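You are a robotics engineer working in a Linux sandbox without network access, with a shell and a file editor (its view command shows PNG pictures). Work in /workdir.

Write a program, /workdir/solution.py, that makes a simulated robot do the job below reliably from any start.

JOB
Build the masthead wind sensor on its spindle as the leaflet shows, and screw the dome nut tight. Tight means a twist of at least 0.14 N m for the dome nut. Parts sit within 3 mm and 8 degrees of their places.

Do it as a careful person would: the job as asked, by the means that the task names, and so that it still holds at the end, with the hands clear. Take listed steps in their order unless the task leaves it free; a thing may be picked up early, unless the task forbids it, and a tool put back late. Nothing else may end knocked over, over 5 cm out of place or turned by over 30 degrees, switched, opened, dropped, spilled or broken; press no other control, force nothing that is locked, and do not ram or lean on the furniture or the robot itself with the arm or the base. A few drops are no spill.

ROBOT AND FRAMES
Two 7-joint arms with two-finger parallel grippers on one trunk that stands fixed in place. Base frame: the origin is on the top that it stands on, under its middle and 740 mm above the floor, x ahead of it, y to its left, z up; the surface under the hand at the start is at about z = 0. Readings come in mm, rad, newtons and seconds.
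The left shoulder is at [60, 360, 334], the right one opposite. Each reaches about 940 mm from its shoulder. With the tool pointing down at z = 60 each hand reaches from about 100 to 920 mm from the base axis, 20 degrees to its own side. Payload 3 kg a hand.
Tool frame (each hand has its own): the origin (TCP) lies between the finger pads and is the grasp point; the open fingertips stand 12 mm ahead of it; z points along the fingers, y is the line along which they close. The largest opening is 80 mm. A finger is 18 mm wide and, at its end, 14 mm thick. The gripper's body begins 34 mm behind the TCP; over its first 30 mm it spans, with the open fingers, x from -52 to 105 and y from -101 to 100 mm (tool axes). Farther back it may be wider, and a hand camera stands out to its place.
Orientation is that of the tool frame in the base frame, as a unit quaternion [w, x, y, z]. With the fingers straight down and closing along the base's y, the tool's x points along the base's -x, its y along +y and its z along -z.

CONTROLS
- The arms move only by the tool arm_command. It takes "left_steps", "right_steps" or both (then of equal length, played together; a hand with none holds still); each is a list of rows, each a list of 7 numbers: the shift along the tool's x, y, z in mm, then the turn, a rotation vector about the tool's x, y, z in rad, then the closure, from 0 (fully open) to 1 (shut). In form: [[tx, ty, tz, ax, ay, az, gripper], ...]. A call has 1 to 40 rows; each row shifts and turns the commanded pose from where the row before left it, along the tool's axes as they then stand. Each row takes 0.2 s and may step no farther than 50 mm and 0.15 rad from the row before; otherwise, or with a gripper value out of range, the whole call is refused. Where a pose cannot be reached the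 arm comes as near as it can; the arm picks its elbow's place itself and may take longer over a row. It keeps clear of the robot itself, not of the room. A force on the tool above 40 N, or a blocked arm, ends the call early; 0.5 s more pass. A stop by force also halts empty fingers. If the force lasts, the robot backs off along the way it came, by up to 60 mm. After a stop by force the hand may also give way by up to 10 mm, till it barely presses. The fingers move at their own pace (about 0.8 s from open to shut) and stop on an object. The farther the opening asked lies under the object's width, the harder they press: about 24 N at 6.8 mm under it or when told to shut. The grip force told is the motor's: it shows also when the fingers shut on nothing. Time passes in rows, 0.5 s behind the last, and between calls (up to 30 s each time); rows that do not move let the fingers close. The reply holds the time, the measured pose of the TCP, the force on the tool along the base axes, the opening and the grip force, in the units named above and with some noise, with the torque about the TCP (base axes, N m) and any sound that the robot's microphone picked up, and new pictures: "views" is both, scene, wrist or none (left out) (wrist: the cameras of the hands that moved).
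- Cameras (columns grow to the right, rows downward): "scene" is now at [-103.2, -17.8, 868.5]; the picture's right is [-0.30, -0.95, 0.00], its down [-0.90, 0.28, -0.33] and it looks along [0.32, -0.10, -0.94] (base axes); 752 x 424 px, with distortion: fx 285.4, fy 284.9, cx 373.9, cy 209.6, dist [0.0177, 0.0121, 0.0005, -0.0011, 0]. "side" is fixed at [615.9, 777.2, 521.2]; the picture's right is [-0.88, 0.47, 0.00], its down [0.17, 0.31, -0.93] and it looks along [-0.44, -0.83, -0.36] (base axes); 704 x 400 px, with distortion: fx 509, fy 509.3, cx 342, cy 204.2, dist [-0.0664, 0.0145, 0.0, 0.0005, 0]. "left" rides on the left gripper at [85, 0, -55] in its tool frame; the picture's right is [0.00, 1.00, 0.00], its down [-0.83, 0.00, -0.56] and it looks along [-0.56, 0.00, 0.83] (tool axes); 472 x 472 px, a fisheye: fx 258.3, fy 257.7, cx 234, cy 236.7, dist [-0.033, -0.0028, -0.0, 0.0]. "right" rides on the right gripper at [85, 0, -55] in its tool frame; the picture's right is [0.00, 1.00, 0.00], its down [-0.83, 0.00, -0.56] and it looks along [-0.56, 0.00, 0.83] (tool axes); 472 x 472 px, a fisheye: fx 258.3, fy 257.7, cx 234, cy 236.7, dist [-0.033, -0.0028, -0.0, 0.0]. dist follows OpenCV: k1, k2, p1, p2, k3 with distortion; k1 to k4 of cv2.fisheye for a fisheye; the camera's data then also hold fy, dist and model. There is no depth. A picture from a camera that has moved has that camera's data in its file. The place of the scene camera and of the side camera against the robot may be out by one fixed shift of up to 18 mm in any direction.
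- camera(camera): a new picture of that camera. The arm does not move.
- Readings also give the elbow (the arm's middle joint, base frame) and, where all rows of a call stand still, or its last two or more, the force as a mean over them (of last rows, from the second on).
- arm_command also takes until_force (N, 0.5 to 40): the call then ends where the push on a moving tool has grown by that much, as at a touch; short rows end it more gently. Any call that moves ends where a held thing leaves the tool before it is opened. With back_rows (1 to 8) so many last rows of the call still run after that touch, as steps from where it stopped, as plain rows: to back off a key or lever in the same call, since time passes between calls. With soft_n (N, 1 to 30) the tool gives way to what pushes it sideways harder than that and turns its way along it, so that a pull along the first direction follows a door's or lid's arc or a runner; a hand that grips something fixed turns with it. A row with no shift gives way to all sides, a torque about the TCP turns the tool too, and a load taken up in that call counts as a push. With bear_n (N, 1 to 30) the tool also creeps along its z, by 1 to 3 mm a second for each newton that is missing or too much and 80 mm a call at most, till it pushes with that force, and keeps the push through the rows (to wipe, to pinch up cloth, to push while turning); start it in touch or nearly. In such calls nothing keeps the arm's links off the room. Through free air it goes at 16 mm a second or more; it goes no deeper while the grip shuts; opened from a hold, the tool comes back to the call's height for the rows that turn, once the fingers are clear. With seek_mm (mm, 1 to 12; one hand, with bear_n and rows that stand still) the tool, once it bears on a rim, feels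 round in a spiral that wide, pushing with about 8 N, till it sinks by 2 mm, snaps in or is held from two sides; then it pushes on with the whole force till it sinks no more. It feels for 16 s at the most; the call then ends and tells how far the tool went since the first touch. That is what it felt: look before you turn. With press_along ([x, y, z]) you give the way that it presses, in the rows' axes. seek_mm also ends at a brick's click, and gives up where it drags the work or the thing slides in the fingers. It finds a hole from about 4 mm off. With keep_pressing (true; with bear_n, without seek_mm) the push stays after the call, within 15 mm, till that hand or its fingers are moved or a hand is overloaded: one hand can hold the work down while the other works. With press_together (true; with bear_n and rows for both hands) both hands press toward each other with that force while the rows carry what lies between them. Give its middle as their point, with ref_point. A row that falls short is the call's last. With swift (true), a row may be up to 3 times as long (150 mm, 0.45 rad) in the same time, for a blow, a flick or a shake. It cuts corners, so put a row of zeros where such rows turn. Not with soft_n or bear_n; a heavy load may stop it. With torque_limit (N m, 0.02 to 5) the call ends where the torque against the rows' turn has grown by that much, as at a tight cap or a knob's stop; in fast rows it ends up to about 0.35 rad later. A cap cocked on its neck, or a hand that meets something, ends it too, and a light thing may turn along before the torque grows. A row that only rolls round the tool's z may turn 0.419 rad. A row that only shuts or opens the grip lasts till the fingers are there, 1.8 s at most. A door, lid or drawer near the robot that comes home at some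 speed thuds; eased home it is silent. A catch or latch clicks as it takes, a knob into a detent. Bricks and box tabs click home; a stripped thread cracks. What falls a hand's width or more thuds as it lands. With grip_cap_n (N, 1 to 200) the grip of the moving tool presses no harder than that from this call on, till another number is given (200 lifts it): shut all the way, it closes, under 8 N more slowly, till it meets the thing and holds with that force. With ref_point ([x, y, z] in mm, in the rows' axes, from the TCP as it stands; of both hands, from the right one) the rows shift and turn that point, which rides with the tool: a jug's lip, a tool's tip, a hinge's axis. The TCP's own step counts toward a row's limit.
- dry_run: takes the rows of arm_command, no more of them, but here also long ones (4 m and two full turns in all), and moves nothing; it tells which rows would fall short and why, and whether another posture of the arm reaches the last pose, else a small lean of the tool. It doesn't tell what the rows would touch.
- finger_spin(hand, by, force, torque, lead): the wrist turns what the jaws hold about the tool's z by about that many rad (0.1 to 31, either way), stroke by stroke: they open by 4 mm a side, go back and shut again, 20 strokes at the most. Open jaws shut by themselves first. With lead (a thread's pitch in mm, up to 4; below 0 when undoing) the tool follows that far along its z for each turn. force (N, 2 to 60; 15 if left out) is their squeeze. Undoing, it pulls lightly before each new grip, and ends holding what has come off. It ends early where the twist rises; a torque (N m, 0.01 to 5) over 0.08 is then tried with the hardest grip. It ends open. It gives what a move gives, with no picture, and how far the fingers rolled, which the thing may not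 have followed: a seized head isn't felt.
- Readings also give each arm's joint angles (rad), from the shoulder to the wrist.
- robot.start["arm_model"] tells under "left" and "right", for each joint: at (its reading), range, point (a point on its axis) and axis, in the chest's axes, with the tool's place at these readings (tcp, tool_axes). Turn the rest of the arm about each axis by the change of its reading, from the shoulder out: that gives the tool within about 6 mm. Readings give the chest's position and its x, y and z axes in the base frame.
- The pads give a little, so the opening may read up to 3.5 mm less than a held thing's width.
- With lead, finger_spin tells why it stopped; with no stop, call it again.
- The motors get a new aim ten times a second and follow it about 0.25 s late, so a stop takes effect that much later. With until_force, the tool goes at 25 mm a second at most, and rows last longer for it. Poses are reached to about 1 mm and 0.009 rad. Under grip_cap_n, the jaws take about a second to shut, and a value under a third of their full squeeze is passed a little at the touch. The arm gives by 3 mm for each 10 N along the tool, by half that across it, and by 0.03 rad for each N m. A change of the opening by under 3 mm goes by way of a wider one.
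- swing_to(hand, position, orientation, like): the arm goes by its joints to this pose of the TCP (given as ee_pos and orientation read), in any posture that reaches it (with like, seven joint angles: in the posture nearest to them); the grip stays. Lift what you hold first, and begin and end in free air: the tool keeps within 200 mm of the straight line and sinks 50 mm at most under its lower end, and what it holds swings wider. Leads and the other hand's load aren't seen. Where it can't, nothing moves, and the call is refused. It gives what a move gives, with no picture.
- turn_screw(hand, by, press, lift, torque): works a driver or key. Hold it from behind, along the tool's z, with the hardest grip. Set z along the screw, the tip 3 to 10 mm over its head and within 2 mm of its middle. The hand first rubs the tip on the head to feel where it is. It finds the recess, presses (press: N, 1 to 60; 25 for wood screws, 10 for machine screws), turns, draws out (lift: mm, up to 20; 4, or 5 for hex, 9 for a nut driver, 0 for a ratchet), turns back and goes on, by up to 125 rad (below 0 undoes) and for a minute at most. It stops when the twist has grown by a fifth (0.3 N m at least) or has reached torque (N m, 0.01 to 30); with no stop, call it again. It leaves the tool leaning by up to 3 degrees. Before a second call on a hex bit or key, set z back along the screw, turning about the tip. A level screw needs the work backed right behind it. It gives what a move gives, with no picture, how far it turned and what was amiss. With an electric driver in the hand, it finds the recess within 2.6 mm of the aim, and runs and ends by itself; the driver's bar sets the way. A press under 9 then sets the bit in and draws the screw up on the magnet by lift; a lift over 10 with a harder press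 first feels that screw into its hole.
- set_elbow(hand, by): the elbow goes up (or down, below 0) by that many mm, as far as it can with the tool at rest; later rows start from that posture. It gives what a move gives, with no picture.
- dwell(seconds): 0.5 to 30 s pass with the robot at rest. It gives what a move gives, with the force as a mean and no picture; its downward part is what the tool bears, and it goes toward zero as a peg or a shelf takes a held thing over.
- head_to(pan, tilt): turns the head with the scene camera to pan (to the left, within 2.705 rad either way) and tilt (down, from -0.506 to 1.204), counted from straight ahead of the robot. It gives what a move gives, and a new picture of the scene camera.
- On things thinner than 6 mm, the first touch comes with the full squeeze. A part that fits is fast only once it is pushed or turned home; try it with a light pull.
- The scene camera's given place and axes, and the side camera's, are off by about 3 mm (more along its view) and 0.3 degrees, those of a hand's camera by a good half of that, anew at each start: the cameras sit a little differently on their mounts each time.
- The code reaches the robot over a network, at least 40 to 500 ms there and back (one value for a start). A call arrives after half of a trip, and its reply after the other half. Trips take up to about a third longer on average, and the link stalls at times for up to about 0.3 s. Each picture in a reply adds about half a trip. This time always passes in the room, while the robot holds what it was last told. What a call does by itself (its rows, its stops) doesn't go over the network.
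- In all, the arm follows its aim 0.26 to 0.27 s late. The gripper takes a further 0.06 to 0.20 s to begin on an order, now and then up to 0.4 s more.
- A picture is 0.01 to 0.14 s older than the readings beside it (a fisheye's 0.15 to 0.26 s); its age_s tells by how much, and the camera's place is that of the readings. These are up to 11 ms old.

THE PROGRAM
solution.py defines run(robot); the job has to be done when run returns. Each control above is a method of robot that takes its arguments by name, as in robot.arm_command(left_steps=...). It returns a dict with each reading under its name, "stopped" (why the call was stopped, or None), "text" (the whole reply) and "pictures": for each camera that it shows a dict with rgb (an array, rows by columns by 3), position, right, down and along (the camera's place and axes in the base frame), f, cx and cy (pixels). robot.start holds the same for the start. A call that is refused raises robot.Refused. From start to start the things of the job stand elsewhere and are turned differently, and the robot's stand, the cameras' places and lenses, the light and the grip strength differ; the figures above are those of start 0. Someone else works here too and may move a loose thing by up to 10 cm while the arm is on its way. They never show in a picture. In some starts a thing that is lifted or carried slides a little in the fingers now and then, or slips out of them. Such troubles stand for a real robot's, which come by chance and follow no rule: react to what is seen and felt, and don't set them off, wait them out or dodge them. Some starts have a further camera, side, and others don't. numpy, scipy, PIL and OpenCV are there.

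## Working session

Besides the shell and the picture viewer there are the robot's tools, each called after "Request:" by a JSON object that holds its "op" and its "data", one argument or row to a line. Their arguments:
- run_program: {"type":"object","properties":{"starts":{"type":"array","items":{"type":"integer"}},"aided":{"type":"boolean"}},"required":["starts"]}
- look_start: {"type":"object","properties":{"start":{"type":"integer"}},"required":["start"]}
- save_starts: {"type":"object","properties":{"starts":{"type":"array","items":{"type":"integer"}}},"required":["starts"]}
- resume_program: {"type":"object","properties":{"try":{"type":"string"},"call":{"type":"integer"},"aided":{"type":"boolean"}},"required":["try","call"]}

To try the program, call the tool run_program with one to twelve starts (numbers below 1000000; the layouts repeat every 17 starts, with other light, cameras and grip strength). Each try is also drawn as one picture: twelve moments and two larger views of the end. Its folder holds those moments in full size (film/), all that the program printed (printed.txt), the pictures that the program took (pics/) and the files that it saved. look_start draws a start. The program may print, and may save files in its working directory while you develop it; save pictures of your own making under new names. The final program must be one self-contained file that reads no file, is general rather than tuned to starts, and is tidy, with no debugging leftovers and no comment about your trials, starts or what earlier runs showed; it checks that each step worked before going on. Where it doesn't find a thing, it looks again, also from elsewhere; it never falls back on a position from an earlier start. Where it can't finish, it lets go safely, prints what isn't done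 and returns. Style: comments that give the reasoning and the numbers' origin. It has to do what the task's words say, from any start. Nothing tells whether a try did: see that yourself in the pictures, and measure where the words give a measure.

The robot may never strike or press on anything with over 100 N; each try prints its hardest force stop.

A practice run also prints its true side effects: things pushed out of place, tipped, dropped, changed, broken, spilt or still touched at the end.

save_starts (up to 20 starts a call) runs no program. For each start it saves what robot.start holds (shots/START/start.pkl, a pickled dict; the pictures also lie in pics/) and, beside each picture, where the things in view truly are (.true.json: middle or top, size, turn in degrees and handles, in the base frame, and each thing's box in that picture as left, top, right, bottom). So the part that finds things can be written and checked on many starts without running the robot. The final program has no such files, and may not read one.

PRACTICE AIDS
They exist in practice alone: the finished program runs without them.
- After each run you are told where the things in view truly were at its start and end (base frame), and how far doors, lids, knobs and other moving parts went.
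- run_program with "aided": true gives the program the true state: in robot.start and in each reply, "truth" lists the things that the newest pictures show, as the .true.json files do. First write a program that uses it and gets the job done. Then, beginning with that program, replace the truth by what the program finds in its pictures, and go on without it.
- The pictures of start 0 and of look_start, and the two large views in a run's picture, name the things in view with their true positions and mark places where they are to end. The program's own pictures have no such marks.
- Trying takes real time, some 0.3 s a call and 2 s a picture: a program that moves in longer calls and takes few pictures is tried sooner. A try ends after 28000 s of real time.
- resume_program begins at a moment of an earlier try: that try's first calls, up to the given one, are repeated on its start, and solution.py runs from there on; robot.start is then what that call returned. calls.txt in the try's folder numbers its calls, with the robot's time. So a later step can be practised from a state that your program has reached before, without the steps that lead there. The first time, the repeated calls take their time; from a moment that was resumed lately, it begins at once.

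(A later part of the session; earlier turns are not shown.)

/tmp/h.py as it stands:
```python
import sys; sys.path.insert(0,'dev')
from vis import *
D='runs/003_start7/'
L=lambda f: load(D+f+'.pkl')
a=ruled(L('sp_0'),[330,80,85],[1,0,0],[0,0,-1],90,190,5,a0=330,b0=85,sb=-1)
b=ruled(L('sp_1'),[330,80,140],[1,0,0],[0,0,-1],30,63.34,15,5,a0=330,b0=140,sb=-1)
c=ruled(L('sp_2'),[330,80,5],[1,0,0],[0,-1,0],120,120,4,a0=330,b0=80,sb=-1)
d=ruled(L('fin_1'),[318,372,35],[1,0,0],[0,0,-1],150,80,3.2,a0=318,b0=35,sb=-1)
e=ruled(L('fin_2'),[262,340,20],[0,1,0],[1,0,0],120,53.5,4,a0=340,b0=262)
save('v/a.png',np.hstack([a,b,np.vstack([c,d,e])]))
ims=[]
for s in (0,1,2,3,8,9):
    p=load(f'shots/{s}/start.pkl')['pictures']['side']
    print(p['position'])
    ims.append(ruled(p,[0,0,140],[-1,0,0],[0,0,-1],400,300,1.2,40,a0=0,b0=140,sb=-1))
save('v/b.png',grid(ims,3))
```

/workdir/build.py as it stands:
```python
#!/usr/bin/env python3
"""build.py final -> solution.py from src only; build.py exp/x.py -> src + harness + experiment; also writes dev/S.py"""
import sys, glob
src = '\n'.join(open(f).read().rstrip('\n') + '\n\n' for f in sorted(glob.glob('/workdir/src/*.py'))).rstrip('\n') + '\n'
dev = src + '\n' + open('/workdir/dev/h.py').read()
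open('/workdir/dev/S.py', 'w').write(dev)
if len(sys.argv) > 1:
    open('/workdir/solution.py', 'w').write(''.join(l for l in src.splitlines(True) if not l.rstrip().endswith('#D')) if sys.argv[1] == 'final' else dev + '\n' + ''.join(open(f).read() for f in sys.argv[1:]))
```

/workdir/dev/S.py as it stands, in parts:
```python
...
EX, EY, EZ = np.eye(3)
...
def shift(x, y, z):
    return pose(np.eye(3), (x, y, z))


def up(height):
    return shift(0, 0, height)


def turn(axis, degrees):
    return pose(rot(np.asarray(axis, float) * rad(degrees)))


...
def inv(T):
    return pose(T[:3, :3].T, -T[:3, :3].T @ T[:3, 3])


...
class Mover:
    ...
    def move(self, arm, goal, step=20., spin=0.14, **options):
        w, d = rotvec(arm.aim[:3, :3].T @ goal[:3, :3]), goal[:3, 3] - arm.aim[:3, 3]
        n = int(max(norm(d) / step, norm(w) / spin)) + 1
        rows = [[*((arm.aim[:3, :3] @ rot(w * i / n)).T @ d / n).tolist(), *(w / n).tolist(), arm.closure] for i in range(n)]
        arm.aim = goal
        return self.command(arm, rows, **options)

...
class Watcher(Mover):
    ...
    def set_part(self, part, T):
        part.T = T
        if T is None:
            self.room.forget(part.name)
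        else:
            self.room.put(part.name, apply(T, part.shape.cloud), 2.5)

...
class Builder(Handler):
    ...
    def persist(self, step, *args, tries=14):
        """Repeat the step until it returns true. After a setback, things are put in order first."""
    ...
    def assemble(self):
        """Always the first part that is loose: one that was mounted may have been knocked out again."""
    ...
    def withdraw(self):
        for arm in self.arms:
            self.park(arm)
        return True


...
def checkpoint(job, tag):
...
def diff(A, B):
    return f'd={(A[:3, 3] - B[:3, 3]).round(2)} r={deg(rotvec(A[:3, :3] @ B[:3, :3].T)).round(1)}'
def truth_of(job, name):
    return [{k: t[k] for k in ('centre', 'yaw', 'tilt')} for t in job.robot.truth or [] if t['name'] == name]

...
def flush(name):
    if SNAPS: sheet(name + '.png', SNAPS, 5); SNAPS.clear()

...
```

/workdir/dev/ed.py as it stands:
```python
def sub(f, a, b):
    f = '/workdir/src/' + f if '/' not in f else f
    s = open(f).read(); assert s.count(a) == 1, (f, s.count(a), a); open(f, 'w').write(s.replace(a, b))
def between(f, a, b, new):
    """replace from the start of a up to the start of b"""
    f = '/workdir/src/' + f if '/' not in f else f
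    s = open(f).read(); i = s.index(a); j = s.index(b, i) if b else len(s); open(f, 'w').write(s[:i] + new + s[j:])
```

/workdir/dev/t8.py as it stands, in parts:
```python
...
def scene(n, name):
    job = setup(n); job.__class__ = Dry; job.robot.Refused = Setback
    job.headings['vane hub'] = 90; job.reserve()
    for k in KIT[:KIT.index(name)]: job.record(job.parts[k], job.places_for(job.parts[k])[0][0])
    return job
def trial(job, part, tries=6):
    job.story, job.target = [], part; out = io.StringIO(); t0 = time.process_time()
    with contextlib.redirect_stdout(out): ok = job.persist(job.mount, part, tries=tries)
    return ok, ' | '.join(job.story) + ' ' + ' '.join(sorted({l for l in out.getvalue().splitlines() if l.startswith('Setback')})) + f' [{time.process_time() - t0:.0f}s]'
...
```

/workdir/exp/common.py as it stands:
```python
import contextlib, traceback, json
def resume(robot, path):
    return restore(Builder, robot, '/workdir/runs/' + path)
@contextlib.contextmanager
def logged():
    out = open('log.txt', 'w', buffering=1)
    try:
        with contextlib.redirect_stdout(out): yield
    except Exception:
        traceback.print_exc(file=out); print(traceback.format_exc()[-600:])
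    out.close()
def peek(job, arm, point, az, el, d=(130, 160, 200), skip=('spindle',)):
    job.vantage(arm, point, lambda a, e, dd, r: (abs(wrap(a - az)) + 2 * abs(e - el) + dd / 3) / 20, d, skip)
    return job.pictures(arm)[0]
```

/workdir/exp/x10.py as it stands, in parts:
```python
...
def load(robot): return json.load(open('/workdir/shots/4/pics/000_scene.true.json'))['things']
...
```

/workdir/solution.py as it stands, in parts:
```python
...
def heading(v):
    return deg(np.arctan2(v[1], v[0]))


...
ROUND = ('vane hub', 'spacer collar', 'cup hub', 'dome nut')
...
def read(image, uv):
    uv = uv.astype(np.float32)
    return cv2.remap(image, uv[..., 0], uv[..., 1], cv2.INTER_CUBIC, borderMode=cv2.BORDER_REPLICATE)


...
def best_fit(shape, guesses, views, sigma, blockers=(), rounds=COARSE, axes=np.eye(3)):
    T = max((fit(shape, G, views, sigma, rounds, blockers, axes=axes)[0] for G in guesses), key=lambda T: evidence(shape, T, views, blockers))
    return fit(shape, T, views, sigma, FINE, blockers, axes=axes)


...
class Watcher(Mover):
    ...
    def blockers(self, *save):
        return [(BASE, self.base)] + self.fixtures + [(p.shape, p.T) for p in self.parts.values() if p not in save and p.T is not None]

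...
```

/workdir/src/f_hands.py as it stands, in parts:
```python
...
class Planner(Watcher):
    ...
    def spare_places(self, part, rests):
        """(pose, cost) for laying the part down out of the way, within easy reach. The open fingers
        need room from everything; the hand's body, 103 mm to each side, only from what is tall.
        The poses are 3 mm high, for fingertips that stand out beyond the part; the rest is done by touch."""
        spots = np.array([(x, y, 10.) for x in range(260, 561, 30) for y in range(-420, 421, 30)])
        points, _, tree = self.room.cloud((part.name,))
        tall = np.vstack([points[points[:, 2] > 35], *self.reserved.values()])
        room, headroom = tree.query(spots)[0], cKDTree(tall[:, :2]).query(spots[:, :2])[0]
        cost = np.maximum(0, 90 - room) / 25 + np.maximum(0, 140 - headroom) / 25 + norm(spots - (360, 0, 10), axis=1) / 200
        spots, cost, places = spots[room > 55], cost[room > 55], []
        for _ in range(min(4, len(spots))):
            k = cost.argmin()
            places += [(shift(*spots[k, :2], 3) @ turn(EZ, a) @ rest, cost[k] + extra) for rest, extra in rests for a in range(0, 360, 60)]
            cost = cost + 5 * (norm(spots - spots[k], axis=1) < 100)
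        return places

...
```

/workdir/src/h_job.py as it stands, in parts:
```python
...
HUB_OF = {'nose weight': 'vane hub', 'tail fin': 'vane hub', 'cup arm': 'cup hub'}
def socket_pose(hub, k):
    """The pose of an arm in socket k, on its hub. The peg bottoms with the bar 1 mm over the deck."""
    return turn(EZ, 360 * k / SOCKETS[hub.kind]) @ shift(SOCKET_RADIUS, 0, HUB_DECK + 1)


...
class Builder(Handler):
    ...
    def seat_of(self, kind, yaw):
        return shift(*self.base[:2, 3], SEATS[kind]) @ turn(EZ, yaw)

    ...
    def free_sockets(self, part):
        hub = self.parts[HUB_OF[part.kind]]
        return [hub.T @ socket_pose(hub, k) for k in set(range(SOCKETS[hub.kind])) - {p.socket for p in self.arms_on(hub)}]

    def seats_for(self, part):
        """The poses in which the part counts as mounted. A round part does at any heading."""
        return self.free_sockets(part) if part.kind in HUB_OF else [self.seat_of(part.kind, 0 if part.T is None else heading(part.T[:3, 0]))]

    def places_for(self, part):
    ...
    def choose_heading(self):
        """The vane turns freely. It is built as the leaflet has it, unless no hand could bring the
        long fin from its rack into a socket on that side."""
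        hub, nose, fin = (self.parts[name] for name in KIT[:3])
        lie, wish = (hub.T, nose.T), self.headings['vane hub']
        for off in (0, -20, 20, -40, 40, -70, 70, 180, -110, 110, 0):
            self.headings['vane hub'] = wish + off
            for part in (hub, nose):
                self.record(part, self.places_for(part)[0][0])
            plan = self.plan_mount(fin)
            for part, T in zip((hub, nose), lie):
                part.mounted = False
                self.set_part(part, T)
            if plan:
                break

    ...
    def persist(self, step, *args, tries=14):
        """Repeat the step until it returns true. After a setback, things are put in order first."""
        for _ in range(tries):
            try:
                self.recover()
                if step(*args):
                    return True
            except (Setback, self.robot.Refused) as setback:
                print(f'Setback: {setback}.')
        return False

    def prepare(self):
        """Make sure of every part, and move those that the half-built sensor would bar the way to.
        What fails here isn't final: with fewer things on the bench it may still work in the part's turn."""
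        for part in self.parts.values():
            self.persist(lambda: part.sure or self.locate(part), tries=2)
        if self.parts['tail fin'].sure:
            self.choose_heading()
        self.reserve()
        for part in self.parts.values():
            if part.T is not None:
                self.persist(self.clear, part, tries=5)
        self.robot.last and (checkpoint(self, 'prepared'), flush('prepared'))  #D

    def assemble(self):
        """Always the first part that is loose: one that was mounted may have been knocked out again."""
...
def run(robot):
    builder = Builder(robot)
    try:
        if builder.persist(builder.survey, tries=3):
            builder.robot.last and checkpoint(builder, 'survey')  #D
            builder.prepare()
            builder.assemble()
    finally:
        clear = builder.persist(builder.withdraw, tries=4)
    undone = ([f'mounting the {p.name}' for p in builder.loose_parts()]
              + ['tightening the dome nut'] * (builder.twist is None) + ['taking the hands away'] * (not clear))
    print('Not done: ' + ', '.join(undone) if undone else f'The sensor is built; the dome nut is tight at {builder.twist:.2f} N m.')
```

```bash
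cd /workdir/dev; python3 - <<'E'
from ed import *
sub('/workdir/src/f_hands.py', """        The poses are 3 mm high, for fingertips that stand out beyond the part; the rest is done by touch.\"\"\"""",
"""        The poses are 3 mm high, for fingertips that stand out beyond the part; the rest is done by touch.
        The costs are a little random, so that a part that has to be moved again comes to lie another way.\"\"\"""")
sub('/workdir/src/f_hands.py', """            places += [(shift(*spots[k, :2], 3) @ turn(EZ, a) @ rest, cost[k] + extra) for rest, extra in rests for a in range(0, 360, 60)]""",
"""            places += [(shift(*spots[k, :2], 3) @ turn(EZ, a) @ rest, cost[k] + extra + self.random.random())
                       for rest, extra in rests for a in range(0, 360, 60)]""")
E
cd ..; python3 build.py; cd dev; cat > t16.py <<'E'
from t8 import *
for f in sys.argv[1:]:
    n, name, T0 = pickle.load(open(f, 'rb'))
    job = scene(n, name); part = job.parts[name]; job.set_part(part, T0)
    print(f, trial(job, part, 14), flush=True)
E
(python3 t16.py fail_44_3_dome2.pkl fail_42_1_dome1.pkl fail_3_1_dome2.pkl & python3 t16.py fail_42_0_spac1.pkl "fail_43_11_cup 0.pkl" fail_3_1_tail2.pkl; wait)
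```

```text
fail_44_3_dome2.pkl (True, 'turn 45 r0.6(l0 w7) | l0.8(l32 w36)-l1.8(l32 w36) aside | r0.8(l32 w36)-r1.7(l32 w36) aside | r0.8(l32 w36)-r1.8(l32 w36) aside | r0.9(l48 w36)>l1.3(l0 w36)  [76s]')
fail_42_0_spac1.pkl (True, 'turn 75 r0.5(l0 w8) | shove r9.5(l0 w0) | r1.0(l32 w38)-r2.3(l32 w38) aside | r1.1(l48 w38)>l0.6(l58 w38)  [88s]')
fail_42_1_dome1.pkl (False, 'turn 60 r0.3(l0 w7) Setback: no hand gets at the dome nut. [330s]')
fail_3_1_dome2.pkl (True, 'turn 75 l0.3(l0 w7) | shove l5.9(l27 w0) | r5.0(l0 w36)-r2.5(l0 w36) aside | r2.0(l48 w36)>l0.4(l0 w36)  [47s]')
fail_43_11_cup 0.pkl (False, 'turn 150 l0.5(l0 w7) Setback: no hand gets at the cup arm 2. [443s]')
fail_3_1_tail2.pkl (True, 'shove l2.4(l0 w0) | l1.6(l15 w7)>r2.6(l12 w8)  [9s]')
```

```bash
cd /workdir/dev; python3 - <<'E'
from t8 import *
n, name, T0 = pickle.load(open('fail_42_1_dome1.pkl', 'rb'))
job = scene(n, name); part = job.parts[name]; job.set_part(part, T0)
print(n, job.base[:2, 3], part.middle, part.middle - job.base[:3, 3], [T[:2,3].round() for _, T in job.fixtures])
E
cd /workdir; python3 build.py final; python3 - <<'E'
import re, ast
s = open('/workdir/solution.py').read()
t = ast.parse(s)
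names = set()
for n in ast.walk(t):
    if isinstance(n, (ast.FunctionDef, ast.ClassDef)): names.add(n.name)
for n in t.body:
    if isinstance(n, ast.Assign):
        for x in ast.walk(n):
            if isinstance(x, ast.Name) and isinstance(x.ctx, ast.Store): names.add(x.id)
for n in ast.walk(t):
    if isinstance(n, ast.Attribute) and isinstance(n.ctx, ast.Store): names.add(n.attr)
for n in sorted(names):
    c = len(re.findall(r'\b' + n + r'\b', s))
    if c < 2: print(n, c)
print(len(s.splitlines()), max(map(len, s.splitlines())))
E
python3 -m pyflakes solution.py 2>&1 | head; grep -n -i 'trial\|start\b\|starts\|run \|runs\|debug\|print' solution.py
```

```text
0 [220. -20.] [140.85  -8.11   8.95] [-79.15  11.89   8.95] [array([374.,  30.]), array([ 200., -294.]), array([160., 239.])]
run 1
2063 177
python3.13: No module named pyflakes
549:# Elbow-up postures to start the search from; the left arm is the right one's mirror image.
709:        chest = pose(np.array(robot.start['chest axes']).T, robot.start['chest position'])
710:        self.arms = self.left, self.right = [Arm(n, robot.start['arm_model'][n], chest) for n in ('left', 'right')]
712:        self.note(robot.start, *self.arms)
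1387:        starts = []
1396:                starts += [(frame @ shift(behind, y, h), cost + h / 5 + abs(y) / 8) for h in (0, 5) for y in (0, 12, -12)]
1397:        # Pushing with the back of a finger, the hand has to start 8 mm farther off.
1401:        for T, cost in sorted(starts, key=lambda start: start[1]):
1406:            for start in self.stations(part, free, [(T, cost)])[:4]:
1407:                tool = T @ start.grasp.T
1408:                out = np.array([shift(*push + start.away[:3, 3] * share) @ tool for share in (0, 0.5, 1)])
1409:                if self.room.hand_gap(out, 2 * PLAY, (part.name,)).min() > -SQUEEZE and self.stroke(start.arm, start.q, tool, *out) is not None:
1410:                    found.append((start, shift(*push)))
1546:    def shove(self, part, start, push):
1547:        arm, tool = start.arm, start.T @ start.grasp.T
1550:        self.reach(arm, start.q, start.away @ tool)
1554:            arm.shunned.append(start.q)
1558:        arm.exit = start.away @ arm.aim
2022:                print(f'Setback: {setback}.')
2063:    print('Not done: ' + ', '.join(undone) if undone else f'The sensor is built; the dome nut is tight at {builder.twist:.2f} N m.')
```

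```bash
cd /workdir; cat > exp/x20.py <<'E'
def run(robot):
    with logged():
        job = resume(robot, '030_start66/ck_cuphub.pkl')
        real = job.lower
        for name, h in (('cup arm 1', 6), ('cup arm 2', 10)):
            part = job.parts[name]
            def early(arm, place):
                job.lower = real
                job.move(arm, up(h) @ place @ inv(arm.held), step=4, until_force=4)
                print('EARLY', diff(arm.T @ arm.held, place)); return True
            job.lower = early
            print(job.persist(job.mount, part), truth_of(job, 'cup arm')); flush(name.replace(' ', '')); checkpoint(job, name.replace(' ', ''))
        print(job.assemble(), job.twist); job.withdraw(); flush('last')
E
python3 build.py exp/common.py exp/x20.py
```

```text
(no output)
```

Request:
{"op": "resume_program", "data": {
  "try": "030_start66",
  "call": 259,
  "aided": true
}}

```text
start 66: the program ran to its end; ended at 634 s after 41 calls; force stops 0; side effects: none; picture: runs/036_start66/film.png
truly, at the start (base frame, mm): vane hub middle [206.0, 216.0, 15.0], turned 62.0 degrees; spacer collar middle [196.0, 386.0, 8.0], turned -169.0 degrees; cup hub middle [452.0, -120.0, 15.0], turned 106.0 degrees; tail fin middle [318.0, 372.0, 34.0], turned 0.0 degrees; nose weight middle [328.0, 210.0, 7.0], turned -1.0 degrees; cup arm middle [385.0, -141.0, 7.0], turned 149.0 degrees; cup arm middle [305.0, -309.0, 7.0], turned 95.0 degrees; cup arm middle [343.0, -83.0, 7.0], turned -91.0 degrees; dome nut middle [268.0, -32.0, 11.0], turned 135.0 degrees; leaflet middle [621.0, 32.0, 133.0], turned -93.0 degrees
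truly, at the end (base frame, mm): vane hub middle [320.0, 80.0, 77.0], turned 90.0 degrees; spacer collar middle [320.0, 80.0, 99.0], turned -90.0 degrees; cup hub middle [320.0, 80.0, 122.0], turned 180.0 degrees; tail fin middle [320.0, 152.0, 88.0], turned 90.0 degrees; nose weight middle [320.0, 42.0, 80.0], turned -90.0 degrees; cup arm middle [385.0, -141.0, 7.0], turned 149.0 degrees; cup arm middle [336.0, 40.0, 129.0], turned -60.0 degrees; cup arm middle [343.0, -83.0, 7.0], turned -91.0 degrees; dome nut middle [268.0, -32.0, 11.0], turned 135.0 degrees; leaflet middle [621.0, 32.0, 133.0], turned -93.0 degrees
                                    ^^^^^
  File "solution.py", line 2235, in run
    print(job.persist(job.mount, part), truth_of(job, 'cup arm')); flush(name.replace(' ', '')); checkpoint(job, name.replace(' ', ''))
                                                                                                 ~~~~~~~~~~^^^^^^^^^^^^^^^^^^^^^^^^^^^^
  File "solution.py", line 2115, in checkpoint
    pickle.dump(d, open(f'ck_{tag}.pkl', 'wb'))
    ~~~~~~~~~~~^^^^^^^^^^^^^^^^^^^^^^^^^^^^^^^^
_pickle.PicklingError: Can't pickle <class '<run_path>.Builder'>: import of module '<run_path>' failed
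```

```bash
cd /workdir; cat runs/036_start66/log.txt | cut -c1-220; sed -n '/^def checkpoint/,/^def restore/p' dev/h.py
```

```text
plan cup arm 1 right 1.9 left 0.3
hover cup arm 1 right d=[-0.28 -0.43  0.08] r=[-0.  -0.5 -0.7] 0.76
shut right cup arm 1 34.6 36.5 0
held cup arm 1 2 d=[-1.33  1.29  0.57] r=[ 0.2  0.2 -1.2] 0.75
shut left cup arm 1 7.1 7.4 0
held cup arm 1 2 d=[-0.52  0.    0.98] r=[-0.   3.1 -0. ] 0.8
rotor vane hub d=[ 0.39  0.33 -0.21] r=[-0.  -0.1  0.4] 91.4 0.79
rotor cup hub d=[0.39 0.25 0.35] r=[-0.4  0.4 -5.4] 57.8 0.69
EARLY d=[0.43 0.33 6.73] r=[0.  0.1 0.3]
rotor vane hub d=[-0.16  0.12 -0.25] r=[-0.1  0.1  0.1] 91.5 0.78
rotor cup hub d=[-0.21  0.02 -0.3 ] r=[0.1 0.1 1.8] 59.6 0.69
placed cup arm 1 d=[-0.42 -0.39  1.23] r=[6.  0.8 0.8] 0.82
True [{'centre': [385.0, -141.0, 7.0], 'yaw': 149.0, 'tilt': 88}, {'centre': [336.0, 40.0, 129.0], 'yaw': -60.0, 'tilt': 4}, {'centre': [343.0, -83.0, 7.0], 'yaw': -91.0, 'tilt': 88}]
Traceback (most recent call last):
  File "solution.py", line 2217, in logged
    with contextlib.redirect_stdout(out): yield
                                          ^^^^^
  File "solution.py", line 2235, in run
    print(job.persist(job.mount, part), truth_of(job, 'cup arm')); flush(name.replace(' ', '')); checkpoint(job, name.replace(' ', ''))
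                                                                                                 ~~~~~~~~~~^^^^^^^^^^^^^^^^^^^^^^^^^^^^
  File "solution.py", line 2115, in checkpoint
    pickle.dump(d, open(f'ck_{tag}.pkl', 'wb'))
    ~~~~~~~~~~~^^^^^^^^^^^^^^^^^^^^^^^^^^^^^^^^
_pickle.PicklingError: Can't pickle <class '<run_path>.Builder'>: import of module '<run_path>' failed
def checkpoint(job, tag):
    r = job.robot
    ref = lambda v: ('part', v.name) if isinstance(v, Part) else v
    d = {k: v for k, v in job.__dict__.items() if k not in ('parts', 'room', 'arms', 'left', 'right', 'robot', 'dbgviews', 'fixtures')}
    d['_fix'] = [T for _, T in job.fixtures]
    d['_parts'] = [{k: ref(v) for k, v in p.__dict__.items() if k != 'shape'} for p in job.parts.values()]
    d['_things'] = job.room.things
    d['_arms'] = [{k: ref(v) for k, v in a.__dict__.items() if k != 'other'} for a in job.arms]
    d['_n'] = r.n
    pickle.dump(d, open(f'ck_{tag}.pkl', 'wb'))
    print(f'== checkpoint {tag} at call {r.n} clock {r.last.get("clock")}', flush=True)
def restore(cls, robot, path):
```

```bash
cd /workdir; cat > exp/x20.py <<'E'
def run(robot):
    with logged():
        job = resume(robot, '030_start66/ck_cuphub.pkl')
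        for name, h in (('cup arm 1', 8.5), ('cup arm 2', 10), ('cup arm 3', 4)):
            part = job.parts[name]
            def early(arm, place):
                del job.lower
                job.move(arm, up(h) @ place @ inv(arm.held), step=4, until_force=4)
                print('EARLY', diff(arm.T @ arm.held, place)); return True
            job.lower = early
            print(job.persist(job.mount, part), truth_of(job, 'cup arm')); flush(name.replace(' ', '')); checkpoint(job, name.replace(' ', ''))
        print(job.assemble(), job.twist); job.withdraw(); flush('last')
E
python3 build.py exp/common.py exp/x20.py
```

```text
(no output)
```

Request:
{"op": "resume_program", "data": {
  "try": "030_start66",
  "call": 259,
  "aided": true
}}

```text
start 66: the program ran to its end; ended at 1167 s after 237 calls; force stops 0; side effects: none; picture: runs/037_start66/film.png
truly, at the start (base frame, mm): vane hub middle [206.0, 216.0, 15.0], turned 62.0 degrees; spacer collar middle [196.0, 386.0, 8.0], turned -169.0 degrees; cup hub middle [452.0, -120.0, 15.0], turned 106.0 degrees; tail fin middle [318.0, 372.0, 34.0], turned 0.0 degrees; nose weight middle [328.0, 210.0, 7.0], turned -1.0 degrees; cup arm middle [385.0, -141.0, 7.0], turned 149.0 degrees; cup arm middle [305.0, -309.0, 7.0], turned 95.0 degrees; cup arm middle [343.0, -83.0, 7.0], turned -91.0 degrees; dome nut middle [268.0, -32.0, 11.0], turned 135.0 degrees; leaflet middle [621.0, 32.0, 133.0], turned -93.0 degrees
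truly, at the end (base frame, mm): vane hub middle [320.0, 80.0, 77.0], turned 90.0 degrees; spacer collar middle [320.0, 80.0, 99.0], turned -91.0 degrees; cup hub middle [320.0, 80.0, 122.0], turned 179.0 degrees; tail fin middle [320.0, 152.0, 88.0], turned 90.0 degrees; nose weight middle [320.0, 42.0, 80.0], turned -90.0 degrees; cup arm middle [277.0, 86.0, 130.0], turned 179.0 degrees; cup arm middle [336.0, 40.0, 130.0], turned -61.0 degrees; cup arm middle [346.0, 114.0, 130.0], turned 59.0 degrees; dome nut middle [320.0, 80.0, 147.0], turned 138.0 degrees
```

```bash
cd /workdir; grep -v '^rotor\|^hover\|^shut\|^spin\|^[0-9.]* \[{' runs/037_start66/log.txt | cut -c1-260; ls runs/037_start66
```

```text
plan cup arm 1 right 1.9 left 0.3
REFUSED right 3 [ 0.4   0.11  0.14  2.84  2.3  -0.08 -0.65] [ 1.24 -0.13 -0.85  2.79  2.76 -0.31 -1.28] [-0.66 -0.25  0.01  2.3   0.    1.1  -0.  ]
REFUSED right 3 [ 1.22 -0.12 -0.83  2.79  2.77 -0.31 -1.28] [ 1.07  0.21 -0.86  2.59  2.03  0.78 -1.31] [-0.66 -0.25  0.01  2.3   0.    1.1  -0.  ]
held cup arm 1 2 d=[-1.42  0.92 -0.12] r=[-0.2 -0.5 -1.4] 0.76
held cup arm 1 2 d=[-0.72 -0.    0.02] r=[-0.  -0.1  0. ] 0.76
EARLY d=[0.37 0.95 8.77] r=[-0.  -0.1  0.1]
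placed cup arm 1 d=[ 0.01 -0.13 -0.56] r=[3.2 1.7 0.1] 0.83
True [{'centre': [385.0, -141.0, 7.0], 'yaw': 149.0, 'tilt': 88}, {'centre': [337.0, 40.0, 129.0], 'yaw': -60.0, 'tilt': 4}, {'centre': [343.0, -83.0, 7.0], 'yaw': -91.0, 'tilt': 88}]
== checkpoint cuparm1 at call 304 clock 629.7
plan cup arm 2 right 0.6 left 0.5
held cup arm 2 2 d=[-1.05  0.98 -0.26] r=[ 0.7  0.  -2. ] 0.81
held cup arm 2 2 d=[-1.82 -0.    2.25] r=[-0.  -2.2 -0. ] 0.65
EARLY d=[-0.44  0.36 10.5 ] r=[-0.  -0.4  0.1]
placed cup arm 2 d=[-0.58 -0.2   4.42] r=[-1.6 -7.1  0.6] 0.71
placed cup arm 1 d=[-0.57 -0.15  4.45] r=[-1.9 -7.1  0.8] 0.75
placed cup arm 2 d=[ 0.74 -0.09 -0.75] r=[2.7 2.4 1.5] 0.76
True [{'centre': [276.0, 85.0, 132.0], 'yaw': -180.0, 'tilt': 7}, {'centre': [337.0, 40.0, 130.0], 'yaw': -60.0, 'tilt': 4}, {'centre': [343.0, -83.0, 7.0], 'yaw': -91.0, 'tilt': 88}]
== checkpoint cuparm2 at call 354 clock 725.7
plan cup arm 3 right 1.3 left 0.9
held cup arm 3 2 d=[-0.39 -0.07  0.58] r=[-10.8  -0.2   3.8] 0.75
held cup arm 3 2 d=[-0.86  0.   -0.77] r=[-0.   0.8 -0. ] 0.73
replanned True
held cup arm 3 2 d=[-0.21  0.    0.29] r=[-0.  -0.1  0. ] 0.69
EARLY d=[0.28 0.17 3.63] r=[0.2 0.  0.1]
placed cup arm 3 d=[ 0.09  0.35 -0.28] r=[-2.3  3.   1.5] 0.83
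placed cup arm 2 d=[ 0.28 -0.16 -0.21] r=[3.2 0.9 1.6] 0.74
True [{'centre': [277.0, 86.0, 132.0], 'yaw': -180.0, 'tilt': 7}, {'centre': [337.0, 40.0, 130.0], 'yaw': -60.0, 'tilt': 4}, {'centre': [346.0, 114.0, 130.0], 'yaw': 60.0, 'tilt': 4}]
== checkpoint cuparm3 at call 404 clock 817.6
placed cup arm 1 d=[-0.94  0.01  4.47] r=[-1.3 -7.6  1.6] 0.76
   [427] arm_command stopped: stopped in row 2 (right hand): the force on the tool changed by as much as was asked; the commanded pose now lies on the row's line, as far along as the tool got
down cup arm 1 d=[ 0.44  0.31 -0.97] r=[ 0.1  0.2 -0.1] [1.6 0.  0. ]
placed cup arm 1 d=[-0.31 -0.46 -0.09] r=[-0.3 -4.3  1.4] 0.77
== checkpoint cuparm1 at call 442 clock 888.4
plan dome nut right 0.3 right 0.5
REFUSED right 3 [-1.06  0.57  1.99  2.69 -0.72  0.84  0.87] [-0.06 -0.01  1.1   2.3   0.02  0.85  0.33] [-0.66 -0.25  0.01  2.3   0.    1.1   0.  ]
held dome nut 2 d=[ 0.08  0.25 -0.17] r=[0.1 0.1 0.1] 0.65
   [464] arm_command stopped: stopped in row 8 (right hand): the force on the tool changed by as much as was asked; the commanded pose now lies on the row's line, as far along as the tool got
down dome nut d=[-0.01  0.31 -0.4 ] r=[-0.  -0.  -0.1] [0.  0.1 0.5]
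== checkpoint nut_on at call 464 clock 931.3
[466] spin right t 964.2 [319.7  79.7 161.4] F [-0.4 -0.3 -0.5] Tq [0.01, 0.04, 0.01] open 54.4 0.1 
[468] spin right t 997.0 [320.3  80.1 159.9] F [-0.8 -0.4  0. ] Tq [-0.01, -0.02, -0.02] open 54.0 0.0 
[470] spin right t 1029.2 [320.2  80.  158.1] F [ 0.  -0.2 -0.2] Tq [-0.01, -0.01, -0.01] open 54.0 0.0 
[472] spin right t 1061.2 [320.   80.  156.5] F [0.1 0.1 0.2] Tq [0.01, 0.02, 0.02] open 54.0 0.0 
[474] spin right t 1093.2 [320.1  80.2 155.3] F [-0.6  0.6 -0.1] Tq [-0.02, -0.02, -0.02] open 53.8 0.0 
   [476] finger_spin stopped: the twist at the wrist rose to the torque asked for
[476] spin right t 1134.7 [319.8  80.4 154.9] F [-0.4 -0.4 -0.1] Tq [0.01, 0.0, 0.0] open 53.5 0.1 the twist at the wrist rose to the torque asked for
twists [0.23 0.25 0.43] [{'centre': [320.0, 80.0, 147.0], 'yaw': 137.0, 'tilt': 0}] [{'centre': [320.0, 80.0, 122.0], 'yaw': 179.0, 'tilt': 0}] [{'centre': [320.0, 80.0, 77.0], 'yaw': 90.0, 'tilt': 0}]
== checkpoint tight at call 482 clock 1140.2
placed dome nut d=[-0.13  0.06  0.18] r=[ 0.2 -0.3 -0.1] 0.7
True 0.43
calls.txt
ck_cuparm1.pkl
ck_cuparm2.pkl
ck_cuparm3.pkl
ck_nut_on.pkl
ck_tight.pkl
cuparm1.png
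cuparm2.png
cuparm3.png
film
film.png
last.png
log.txt
pics
printed.txt
solution.py
v0266_hover.pkl
v0284_held.pkl
v0297_held.pkl
v0304_placed.pkl
v0310_hover.pkl
v0322_held.pkl
v0335_held.pkl
v0342_placed.pkl
v0354_placed.pkl
v0361_hover.pkl
v0376_held.pkl
v0391_held.pkl
v0397_held.pkl
v0404_placed.pkl
v0416_placed.pkl
v0422_hover.pkl
v0442_placed.pkl
v0449_hover.pkl
v0462_held.pkl
v0495_placed.pkl
```

```bash
cd /workdir/dev; python3 - <<'E'
from ed import *
H = '/workdir/src/h_job.py'
sub(H, """        \"\"\"The poses in which the part counts as mounted. A round part does at any heading.\"\"\"
        return self.free_sockets(part) if part.kind in HUB_OF else [self.seat_of(part.kind, 0 if part.T is None else heading(part.T[:3, 0]))]
""", """        \"\"\"The poses in which the part counts as mounted: a round part at any heading, an arm in its own socket or a free one.\"\"\"
        if part.kind in ROUND:
            return [self.seat_of(part.kind, 0 if part.T is None else heading(part.T[:3, 0]))]
        return [part.hub.T @ socket_pose(part.hub, part.socket)] if part.mounted else self.free_sockets(part)
""")
sub(H, """        part.mounted = False
        places = self.seats_for(part)
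        T, score = best_fit(part.shape, [up(h) @ place for place in places for h in (0, 5, 10)], views, (1, 1, 3, 4, 4, 4), self.blockers(part))
""", """        places, part.mounted = self.seats_for(part), False
        guesses = [up(h) @ place for place in places for h in (0, 5, 10)]       # it may have stuck part of the way in
        T, score = best_fit(part.shape, guesses, views, (1, 1, 3, 4, 4, 4), self.blockers(part))
""")
sub(H, """        \"\"\"Repeat the step until it returns true. After a setback, things are put in order first.\"\"\"""",
"""        \"\"\"Repeat the step until it returns true. After a setback, things are put in order first.
        A refused call or a failed computation is a setback too: the hands must be freed in any case.\"\"\"""")
sub(H, """            except (Setback, self.robot.Refused) as setback:
                print(f'Setback: {setback}.')
""", """            except Exception as setback:
                print(f'{type(setback).__name__}: {setback}')
                isinstance(setback, Setback) or __import__('traceback').print_exc(file=__import__('sys').stdout)  #D
""")
sub(H, """        self.robot.last and (checkpoint(self, 'prepared'), flush('prepared'))  #D
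""", """        self.robot.last and (checkpoint(self, 'prepared'), flush('prepared'))  #D
        return True
""")
sub(H, """    try:
        if builder.persist(builder.survey, tries=3):
            builder.robot.last and checkpoint(builder, 'survey')  #D
            builder.prepare()
            builder.assemble()
    finally:
        clear = builder.persist(builder.withdraw, tries=4)
""", """    if builder.persist(builder.survey, tries=3) and builder.persist(builder.prepare, tries=2):
        builder.assemble()
    clear = builder.persist(builder.withdraw, tries=4)
""")
E
cd ..; python3 build.py final; awk 'length > 135 {print FILENAME": "FNR": "length}' src/*.py | grep -v xxx | while IFS=: read f n l; do s=$(sed -n "$(echo $n)p" $f); case "$s" in *'#D') ;; *) echo "$f:$n:$l";; esac; done | wc -l;  awk 'length > 135 {print FNR": "$0}' solution.py
```

```text
30
365:             return cv2.resize(sum(w * cv2.GaussianBlur(small, (0, 0), s) for s, w in ((1.5, 1), (5, 0.1), (15, 0.01))), image.shape[::-1])
476:     T = max((fit(shape, G, views, sigma, rounds, blockers, axes=axes)[0] for G in guesses), key=lambda T: evidence(shape, T, views, blockers))
502:                 weight = view.shows(coarse.reshape(-1, 3), self.blockers).reshape(d.shape[:2]) * (300 * d[..., 2] / (d * d).sum(2)) ** 3
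716:                                           box_cloud((-118, 72), (-26, 26), (90, 107), 7), tube_cloud((-5, 0, 107), (-140, 0, 800), 20, 14)]), 3.5)
719:             self.room.put(name, np.vstack([tube_cloud((60, y, 0), (60, y, 140), 76, 14), tube_cloud((60, y, 140), (60, y, 230), 58, 16),
759:             gap = np.min([gap, self.room.ball_gap(load, 3.), load[..., 2].min(1) - CRUISE, arm.other.gap_to(load[:, ::4], np.zeros(1))], 0)
775:                                 + np.maximum(0, 30 - gap) / 30 + np.maximum(0, 560 - elbow) / 250 + np.clip(0.4 - q[ok, 5], 0, 0.6), np.inf)
957:         self.room.put('base', apply(T, np.vstack([box_cloud((-42, 42), (-50, 50), (0, 5.2), 5), tube_cloud((0, 0, 5), (0, 0, HOUSING_TOP), 19.5, 4)])), 2.5)
988:                 poses = np.array([eye_pose(np.array([x, arm.side * y, 0.]), arm.side * a, elevation, distance + more) for a, more in wishes])
1085:             options = {kind: o for kind, o in options.items() if o[1] is None or norm(apply(o[1], SHAPES[kind].mid) - part.middle) > 60}
1146:             part.sure = part.sure and (part.kind == 'tail fin' or self.room.cloud((part.name,))[2].query(apply(part.T, part.shape.cloud))[0].min() > 6)
1195:     return about((0, 0, 3.6), turn(EX, roll)) @ shift(x + (height - 3.6) * np.tan(rad(lean)), 0, height) @ turn(EY, lean) @ turn(EZ, flip) @ DOWN
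1201:     T = shift(*(front + rear) / 2, 1.5 + fingertip_depth(lean)) @ turn(EZ, heading(front - rear) + 90) @ turn(EY, lean) @ turn(EZ, flip) @ DOWN
1223:                    for roll, cost in ((22.5, 0), (0, 0.3), (45, 0.7), (-22.5, 0.7), (-45, 1.2)) for lean in (0, 14, 28) for flip in flips])
1229:                 + [Grasp(about((14, 0, 3.6), turn(RESTS[kind][0][2, :3], skew)) @ astride(14, -2, lean - 16.5, flip), 8., 2 + abs(skew) / 20, False, skew)
1249:     holds = [(lean, 6.5 if kind == 'dome nut' and lean == 0 else 1.8) for lean in (0, 20, 35, 42, 58, -25, -42, -58, 90, -90, 122, -122, 138, -138, 180)]
1256:         grasps += [Grasp(turn(EZ, a) @ up(height) @ DOWN @ turn(EY, lean), 2 * drum[:, 0].max(), cost, final) for a in range(0, 360, 10)]
1297:         tools, away = np.array([T @ g.T for g, T, *_ in ways]).reshape(-1, 4, 4), np.array([shift(*way[3]) for way in ways]).reshape(-1, 4, 4)
1348:             pairs += [(p, s) for p in [p for p in picks if p.arm is arm and not p.grasp.skew][:40] for s in [s for s in settings if s.arm is not arm][:150]]
1398:         holds = [Grasp(shift(-8 * (abs(a) > 45), 0, 1.5 + fingertip_depth(lean)) @ turn(EZ, a) @ turn(EY, lean) @ turn(EZ, flip) @ DOWN, 0., abs(a) / 60 + abs(lean) / 60, False)
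1404:                 gaps = self.room.hand_gap(shift(*push * share) @ T @ np.reshape([g.T for g in free], (-1, 4, 4)), 2 * PLAY, (part.name,) if share else ())
1409:                 if self.room.hand_gap(out, 2 * PLAY, (part.name,)).min() > -SQUEEZE and self.stroke(start.arm, start.q, tool, *out) is not None:
1463:             slid = [arm.T @ shift(x, 0, z) @ turn(EY, a) @ arm.held for a in (0, 15, -15, 35, -35) for x, z in ((0, 0), (6, 0), (-6, 0), (0, 6))]
1541:             settings = self.stations(part, [grasp], self.spare_places(part, [(up(height) @ T, c) for T, c in rests]), HOVER, arms=[arm])
1695:         vane = [(kind, self.headings['vane hub'] + a + off) for kind, a in (('nose weight', 180), ('tail fin', 0)) for off in (-15, 0, 15)]
1697:             self.reserved[hub] = np.vstack([apply(self.seat_of(hub, a) @ socket_pose(self.parts[hub], 0), SHAPES[kind].cloud[::2]) for kind, a in arms])
1839:         for p in [part] + [p for p in self.parts.values() if p.mounted and part.kind in HUB_OF and HUB_OF.get(p.kind) == HUB_OF[part.kind]]:
1852:         room = {a: min(130, norm((apply(about(axis, turn(EZ, a)), points) - spot)[:, :2], axis=1).min()) - abs(a) / 8 for a in range(-150, 151, 15)}
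1859:                 if (self.room.hand_gap(np.array(way + out), pick.grasp.opening, (hub.name, *(p.name for p in self.arms_on(hub)))).min() > 0
1960:             square = shift(*self.base[:2, 3], max(arm.T[2, 3], SEATS['dome nut'] + NUT_HOLD + 1)) @ turn(EZ, heading(-arm.T[:3, 0])) @ DOWN
```

```bash
cd /workdir; cp -r src /tmp/src_before; cat dev/ed.py; for f in src/*.py; do awk -v f=$f 'length > 130 && !/#D$/ {print f":"FNR": "$0}' $f; done
```

```text
def sub(f, a, b):
    f = '/workdir/src/' + f if '/' not in f else f
    s = open(f).read(); assert s.count(a) == 1, (f, s.count(a), a); open(f, 'w').write(s.replace(a, b))
def between(f, a, b, new):
    """replace from the start of a up to the start of b"""
    f = '/workdir/src/' + f if '/' not in f else f
    s = open(f).read(); i = s.index(a); j = s.index(b, i) if b else len(s); open(f, 'w').write(s[:i] + new + s[j:])
src/b_shapes.py:129:     'dome nut': Shape(lathe([(18.2, 0), (18.2, 12.5), (15.1, 17.9)], 'white'), lathe([(4.2, 0)], 'hole', turn(EX, 180), sides=16)),
src/c_sight.py:87:             return cv2.resize(sum(w * cv2.GaussianBlur(small, (0, 0), s) for s, w in ((1.5, 1), (5, 0.1), (15, 0.01))), image.shape[::-1])
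src/c_sight.py:96:         return {'bench': ramp(green, 0.45, 0.75) * ramp(green, 1.8, 1.5) * ramp(np.abs(warm), 0.35, 0.2) * ramp(light, -1.2, -0.9),
src/c_sight.py:198:     T = max((fit(shape, G, views, sigma, rounds, blockers, axes=axes)[0] for G in guesses), key=lambda T: evidence(shape, T, views, blockers))
src/c_sight.py:224:                 weight = view.shows(coarse.reshape(-1, 3), self.blockers).reshape(d.shape[:2]) * (300 * d[..., 2] / (d * d).sum(2)) ** 3
src/c_sight.py:261:             scores[np.abs(wrap(np.asarray(turns) - turns[k])) < 40, max(0, row - 10):row + 11, max(0, column - 10):column + 11] = -1
src/d_arm.py:174:                                           box_cloud((-118, 72), (-26, 26), (90, 107), 7), tube_cloud((-5, 0, 107), (-140, 0, 800), 20, 14)]), 3.5)
src/d_arm.py:177:             self.room.put(name, np.vstack([tube_cloud((60, y, 0), (60, y, 140), 76, 14), tube_cloud((60, y, 140), (60, y, 230), 58, 16),
src/d_arm.py:218:             gap = np.min([gap, self.room.ball_gap(load, 3.), load[..., 2].min(1) - CRUISE, arm.other.gap_to(load[:, ::4], np.zeros(1))], 0)
src/d_arm.py:234:                                 + np.maximum(0, 30 - gap) / 30 + np.maximum(0, 560 - elbow) / 250 + np.clip(0.4 - q[ok, 5], 0, 0.6), np.inf)
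src/e_look.py:36:         self.room.put('base', apply(T, np.vstack([box_cloud((-42, 42), (-50, 50), (0, 5.2), 5), tube_cloud((0, 0, 5), (0, 0, HOUSING_TOP), 19.5, 4)])), 2.5)
src/e_look.py:40:         return [(BASE, self.base)] + self.fixtures + [(p.shape, p.T) for p in self.parts.values() if p not in save and p.T is not None]
src/e_look.py:67:                 poses = np.array([eye_pose(np.array([x, arm.side * y, 0.]), arm.side * a, elevation, distance + more) for a, more in wishes])
src/e_look.py:106:         self.room.put('racks', np.vstack([apply(T, box_cloud(*np.c_[s.corners.min(0), s.corners.max(0)], 5)) for s, T in racks]), 3)
src/e_look.py:155:             options = {kind: options.get(kind) or self.likeliest(kind, plan, close) for kind in dict.fromkeys(p.kind for p in missing)}
src/e_look.py:164:             options = {kind: o for kind, o in options.items() if o[1] is None or norm(apply(o[1], SHAPES[kind].mid) - part.middle) > 60}
src/e_look.py:228:             part.sure = part.sure and (part.kind == 'tail fin' or self.room.cloud((part.name,))[2].query(apply(part.T, part.shape.cloud))[0].min() > 6)
src/f_hands.py:35:     return about((0, 0, 3.6), turn(EX, roll)) @ shift(x + (height - 3.6) * np.tan(rad(lean)), 0, height) @ turn(EY, lean) @ turn(EZ, flip) @ DOWN
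src/f_hands.py:41:     T = shift(*(front + rear) / 2, 1.5 + fingertip_depth(lean)) @ turn(EZ, heading(front - rear) + 90) @ turn(EY, lean) @ turn(EZ, flip) @ DOWN
src/f_hands.py:63:                    for roll, cost in ((22.5, 0), (0, 0.3), (45, 0.7), (-22.5, 0.7), (-45, 1.2)) for lean in (0, 14, 28) for flip in flips])
src/f_hands.py:69:                 + [Grasp(about((14, 0, 3.6), turn(RESTS[kind][0][2, :3], skew)) @ astride(14, -2, lean - 16.5, flip), 8., 2 + abs(skew) / 20, False, skew)
src/f_hands.py:89:     holds = [(lean, 6.5 if kind == 'dome nut' and lean == 0 else 1.8) for lean in (0, 20, 35, 42, 58, -25, -42, -58, 90, -90, 122, -122, 138, -138, 180)]
src/f_hands.py:96:         grasps += [Grasp(turn(EZ, a) @ up(height) @ DOWN @ turn(EY, lean), 2 * drum[:, 0].max(), cost, final) for a in range(0, 360, 10)]
src/f_hands.py:112:     room.put('hand', apply(high @ giver.T, np.vstack([box_cloud(*np.c_[m - h, m + h], 5) for opening in (giver.width, giver.opening)
src/f_hands.py:137:         tools, away = np.array([T @ g.T for g, T, *_ in ways]).reshape(-1, 4, 4), np.array([shift(*way[3]) for way in ways]).reshape(-1, 4, 4)
src/f_hands.py:188:             pairs += [(p, s) for p in [p for p in picks if p.arm is arm and not p.grasp.skew][:40] for s in [s for s in settings if s.arm is not arm][:150]]
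src/f_hands.py:238:         holds = [Grasp(shift(-8 * (abs(a) > 45), 0, 1.5 + fingertip_depth(lean)) @ turn(EZ, a) @ turn(EY, lean) @ turn(EZ, flip) @ DOWN, 0., abs(a) / 60 + abs(lean) / 60, False)
src/f_hands.py:244:                 gaps = self.room.hand_gap(shift(*push * share) @ T @ np.reshape([g.T for g in free], (-1, 4, 4)), 2 * PLAY, (part.name,) if share else ())
src/f_hands.py:249:                 if self.room.hand_gap(out, 2 * PLAY, (part.name,)).min() > -SQUEEZE and self.stroke(start.arm, start.q, tool, *out) is not None:
src/g_carry.py:49:             slid = [arm.T @ shift(x, 0, z) @ turn(EY, a) @ arm.held for a in (0, 15, -15, 35, -35) for x, z in ((0, 0), (6, 0), (-6, 0), (0, 6))]
src/g_carry.py:129:             settings = self.stations(part, [grasp], self.spare_places(part, [(up(height) @ T, c) for T, c in rests]), HOVER, arms=[arm])
src/h_job.py:86:         """A plan to move the part to open bench: if possible to lie there in its usual way, even if it must change hands for that."""
src/h_job.py:124:         vane = [(kind, self.headings['vane hub'] + a + off) for kind, a in (('nose weight', 180), ('tail fin', 0)) for off in (-15, 0, 15)]
src/h_job.py:126:             self.reserved[hub] = np.vstack([apply(self.seat_of(hub, a) @ socket_pose(self.parts[hub], 0), SHAPES[kind].cloud[::2]) for kind, a in arms])
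src/h_job.py:153:                 turned, better = best_fit(shape, [self.seat_of(hub.kind, yaw + a) for a in turns], views, sigma, blockers, COARSE[1:])
src/h_job.py:273:         for p in [part] + [p for p in self.parts.values() if p.mounted and part.kind in HUB_OF and HUB_OF.get(p.kind) == HUB_OF[part.kind]]:
src/h_job.py:286:         room = {a: min(130, norm((apply(about(axis, turn(EZ, a)), points) - spot)[:, :2], axis=1).min()) - abs(a) / 8 for a in range(-150, 151, 15)}
src/h_job.py:288:         forks = sorted(((pick, p.hub) for p in arms for pick in self.picks(p)), key=lambda fork: fork[0].cost)[:30] if turns else []
src/h_job.py:293:                 if (self.room.hand_gap(np.array(way + out), pick.grasp.opening, (hub.name, *(p.name for p in self.arms_on(hub)))).min() > 0
src/h_job.py:396:             square = shift(*self.base[:2, 3], max(arm.T[2, 3], SEATS['dome nut'] + NUT_HOLD + 1)) @ turn(EZ, heading(-arm.T[:3, 0])) @ DOWN
src/h_job.py:506:     print('Not done: ' + ', '.join(undone) if undone else f'The sensor is built; the dome nut is tight at {builder.twist:.2f} N m.')
```

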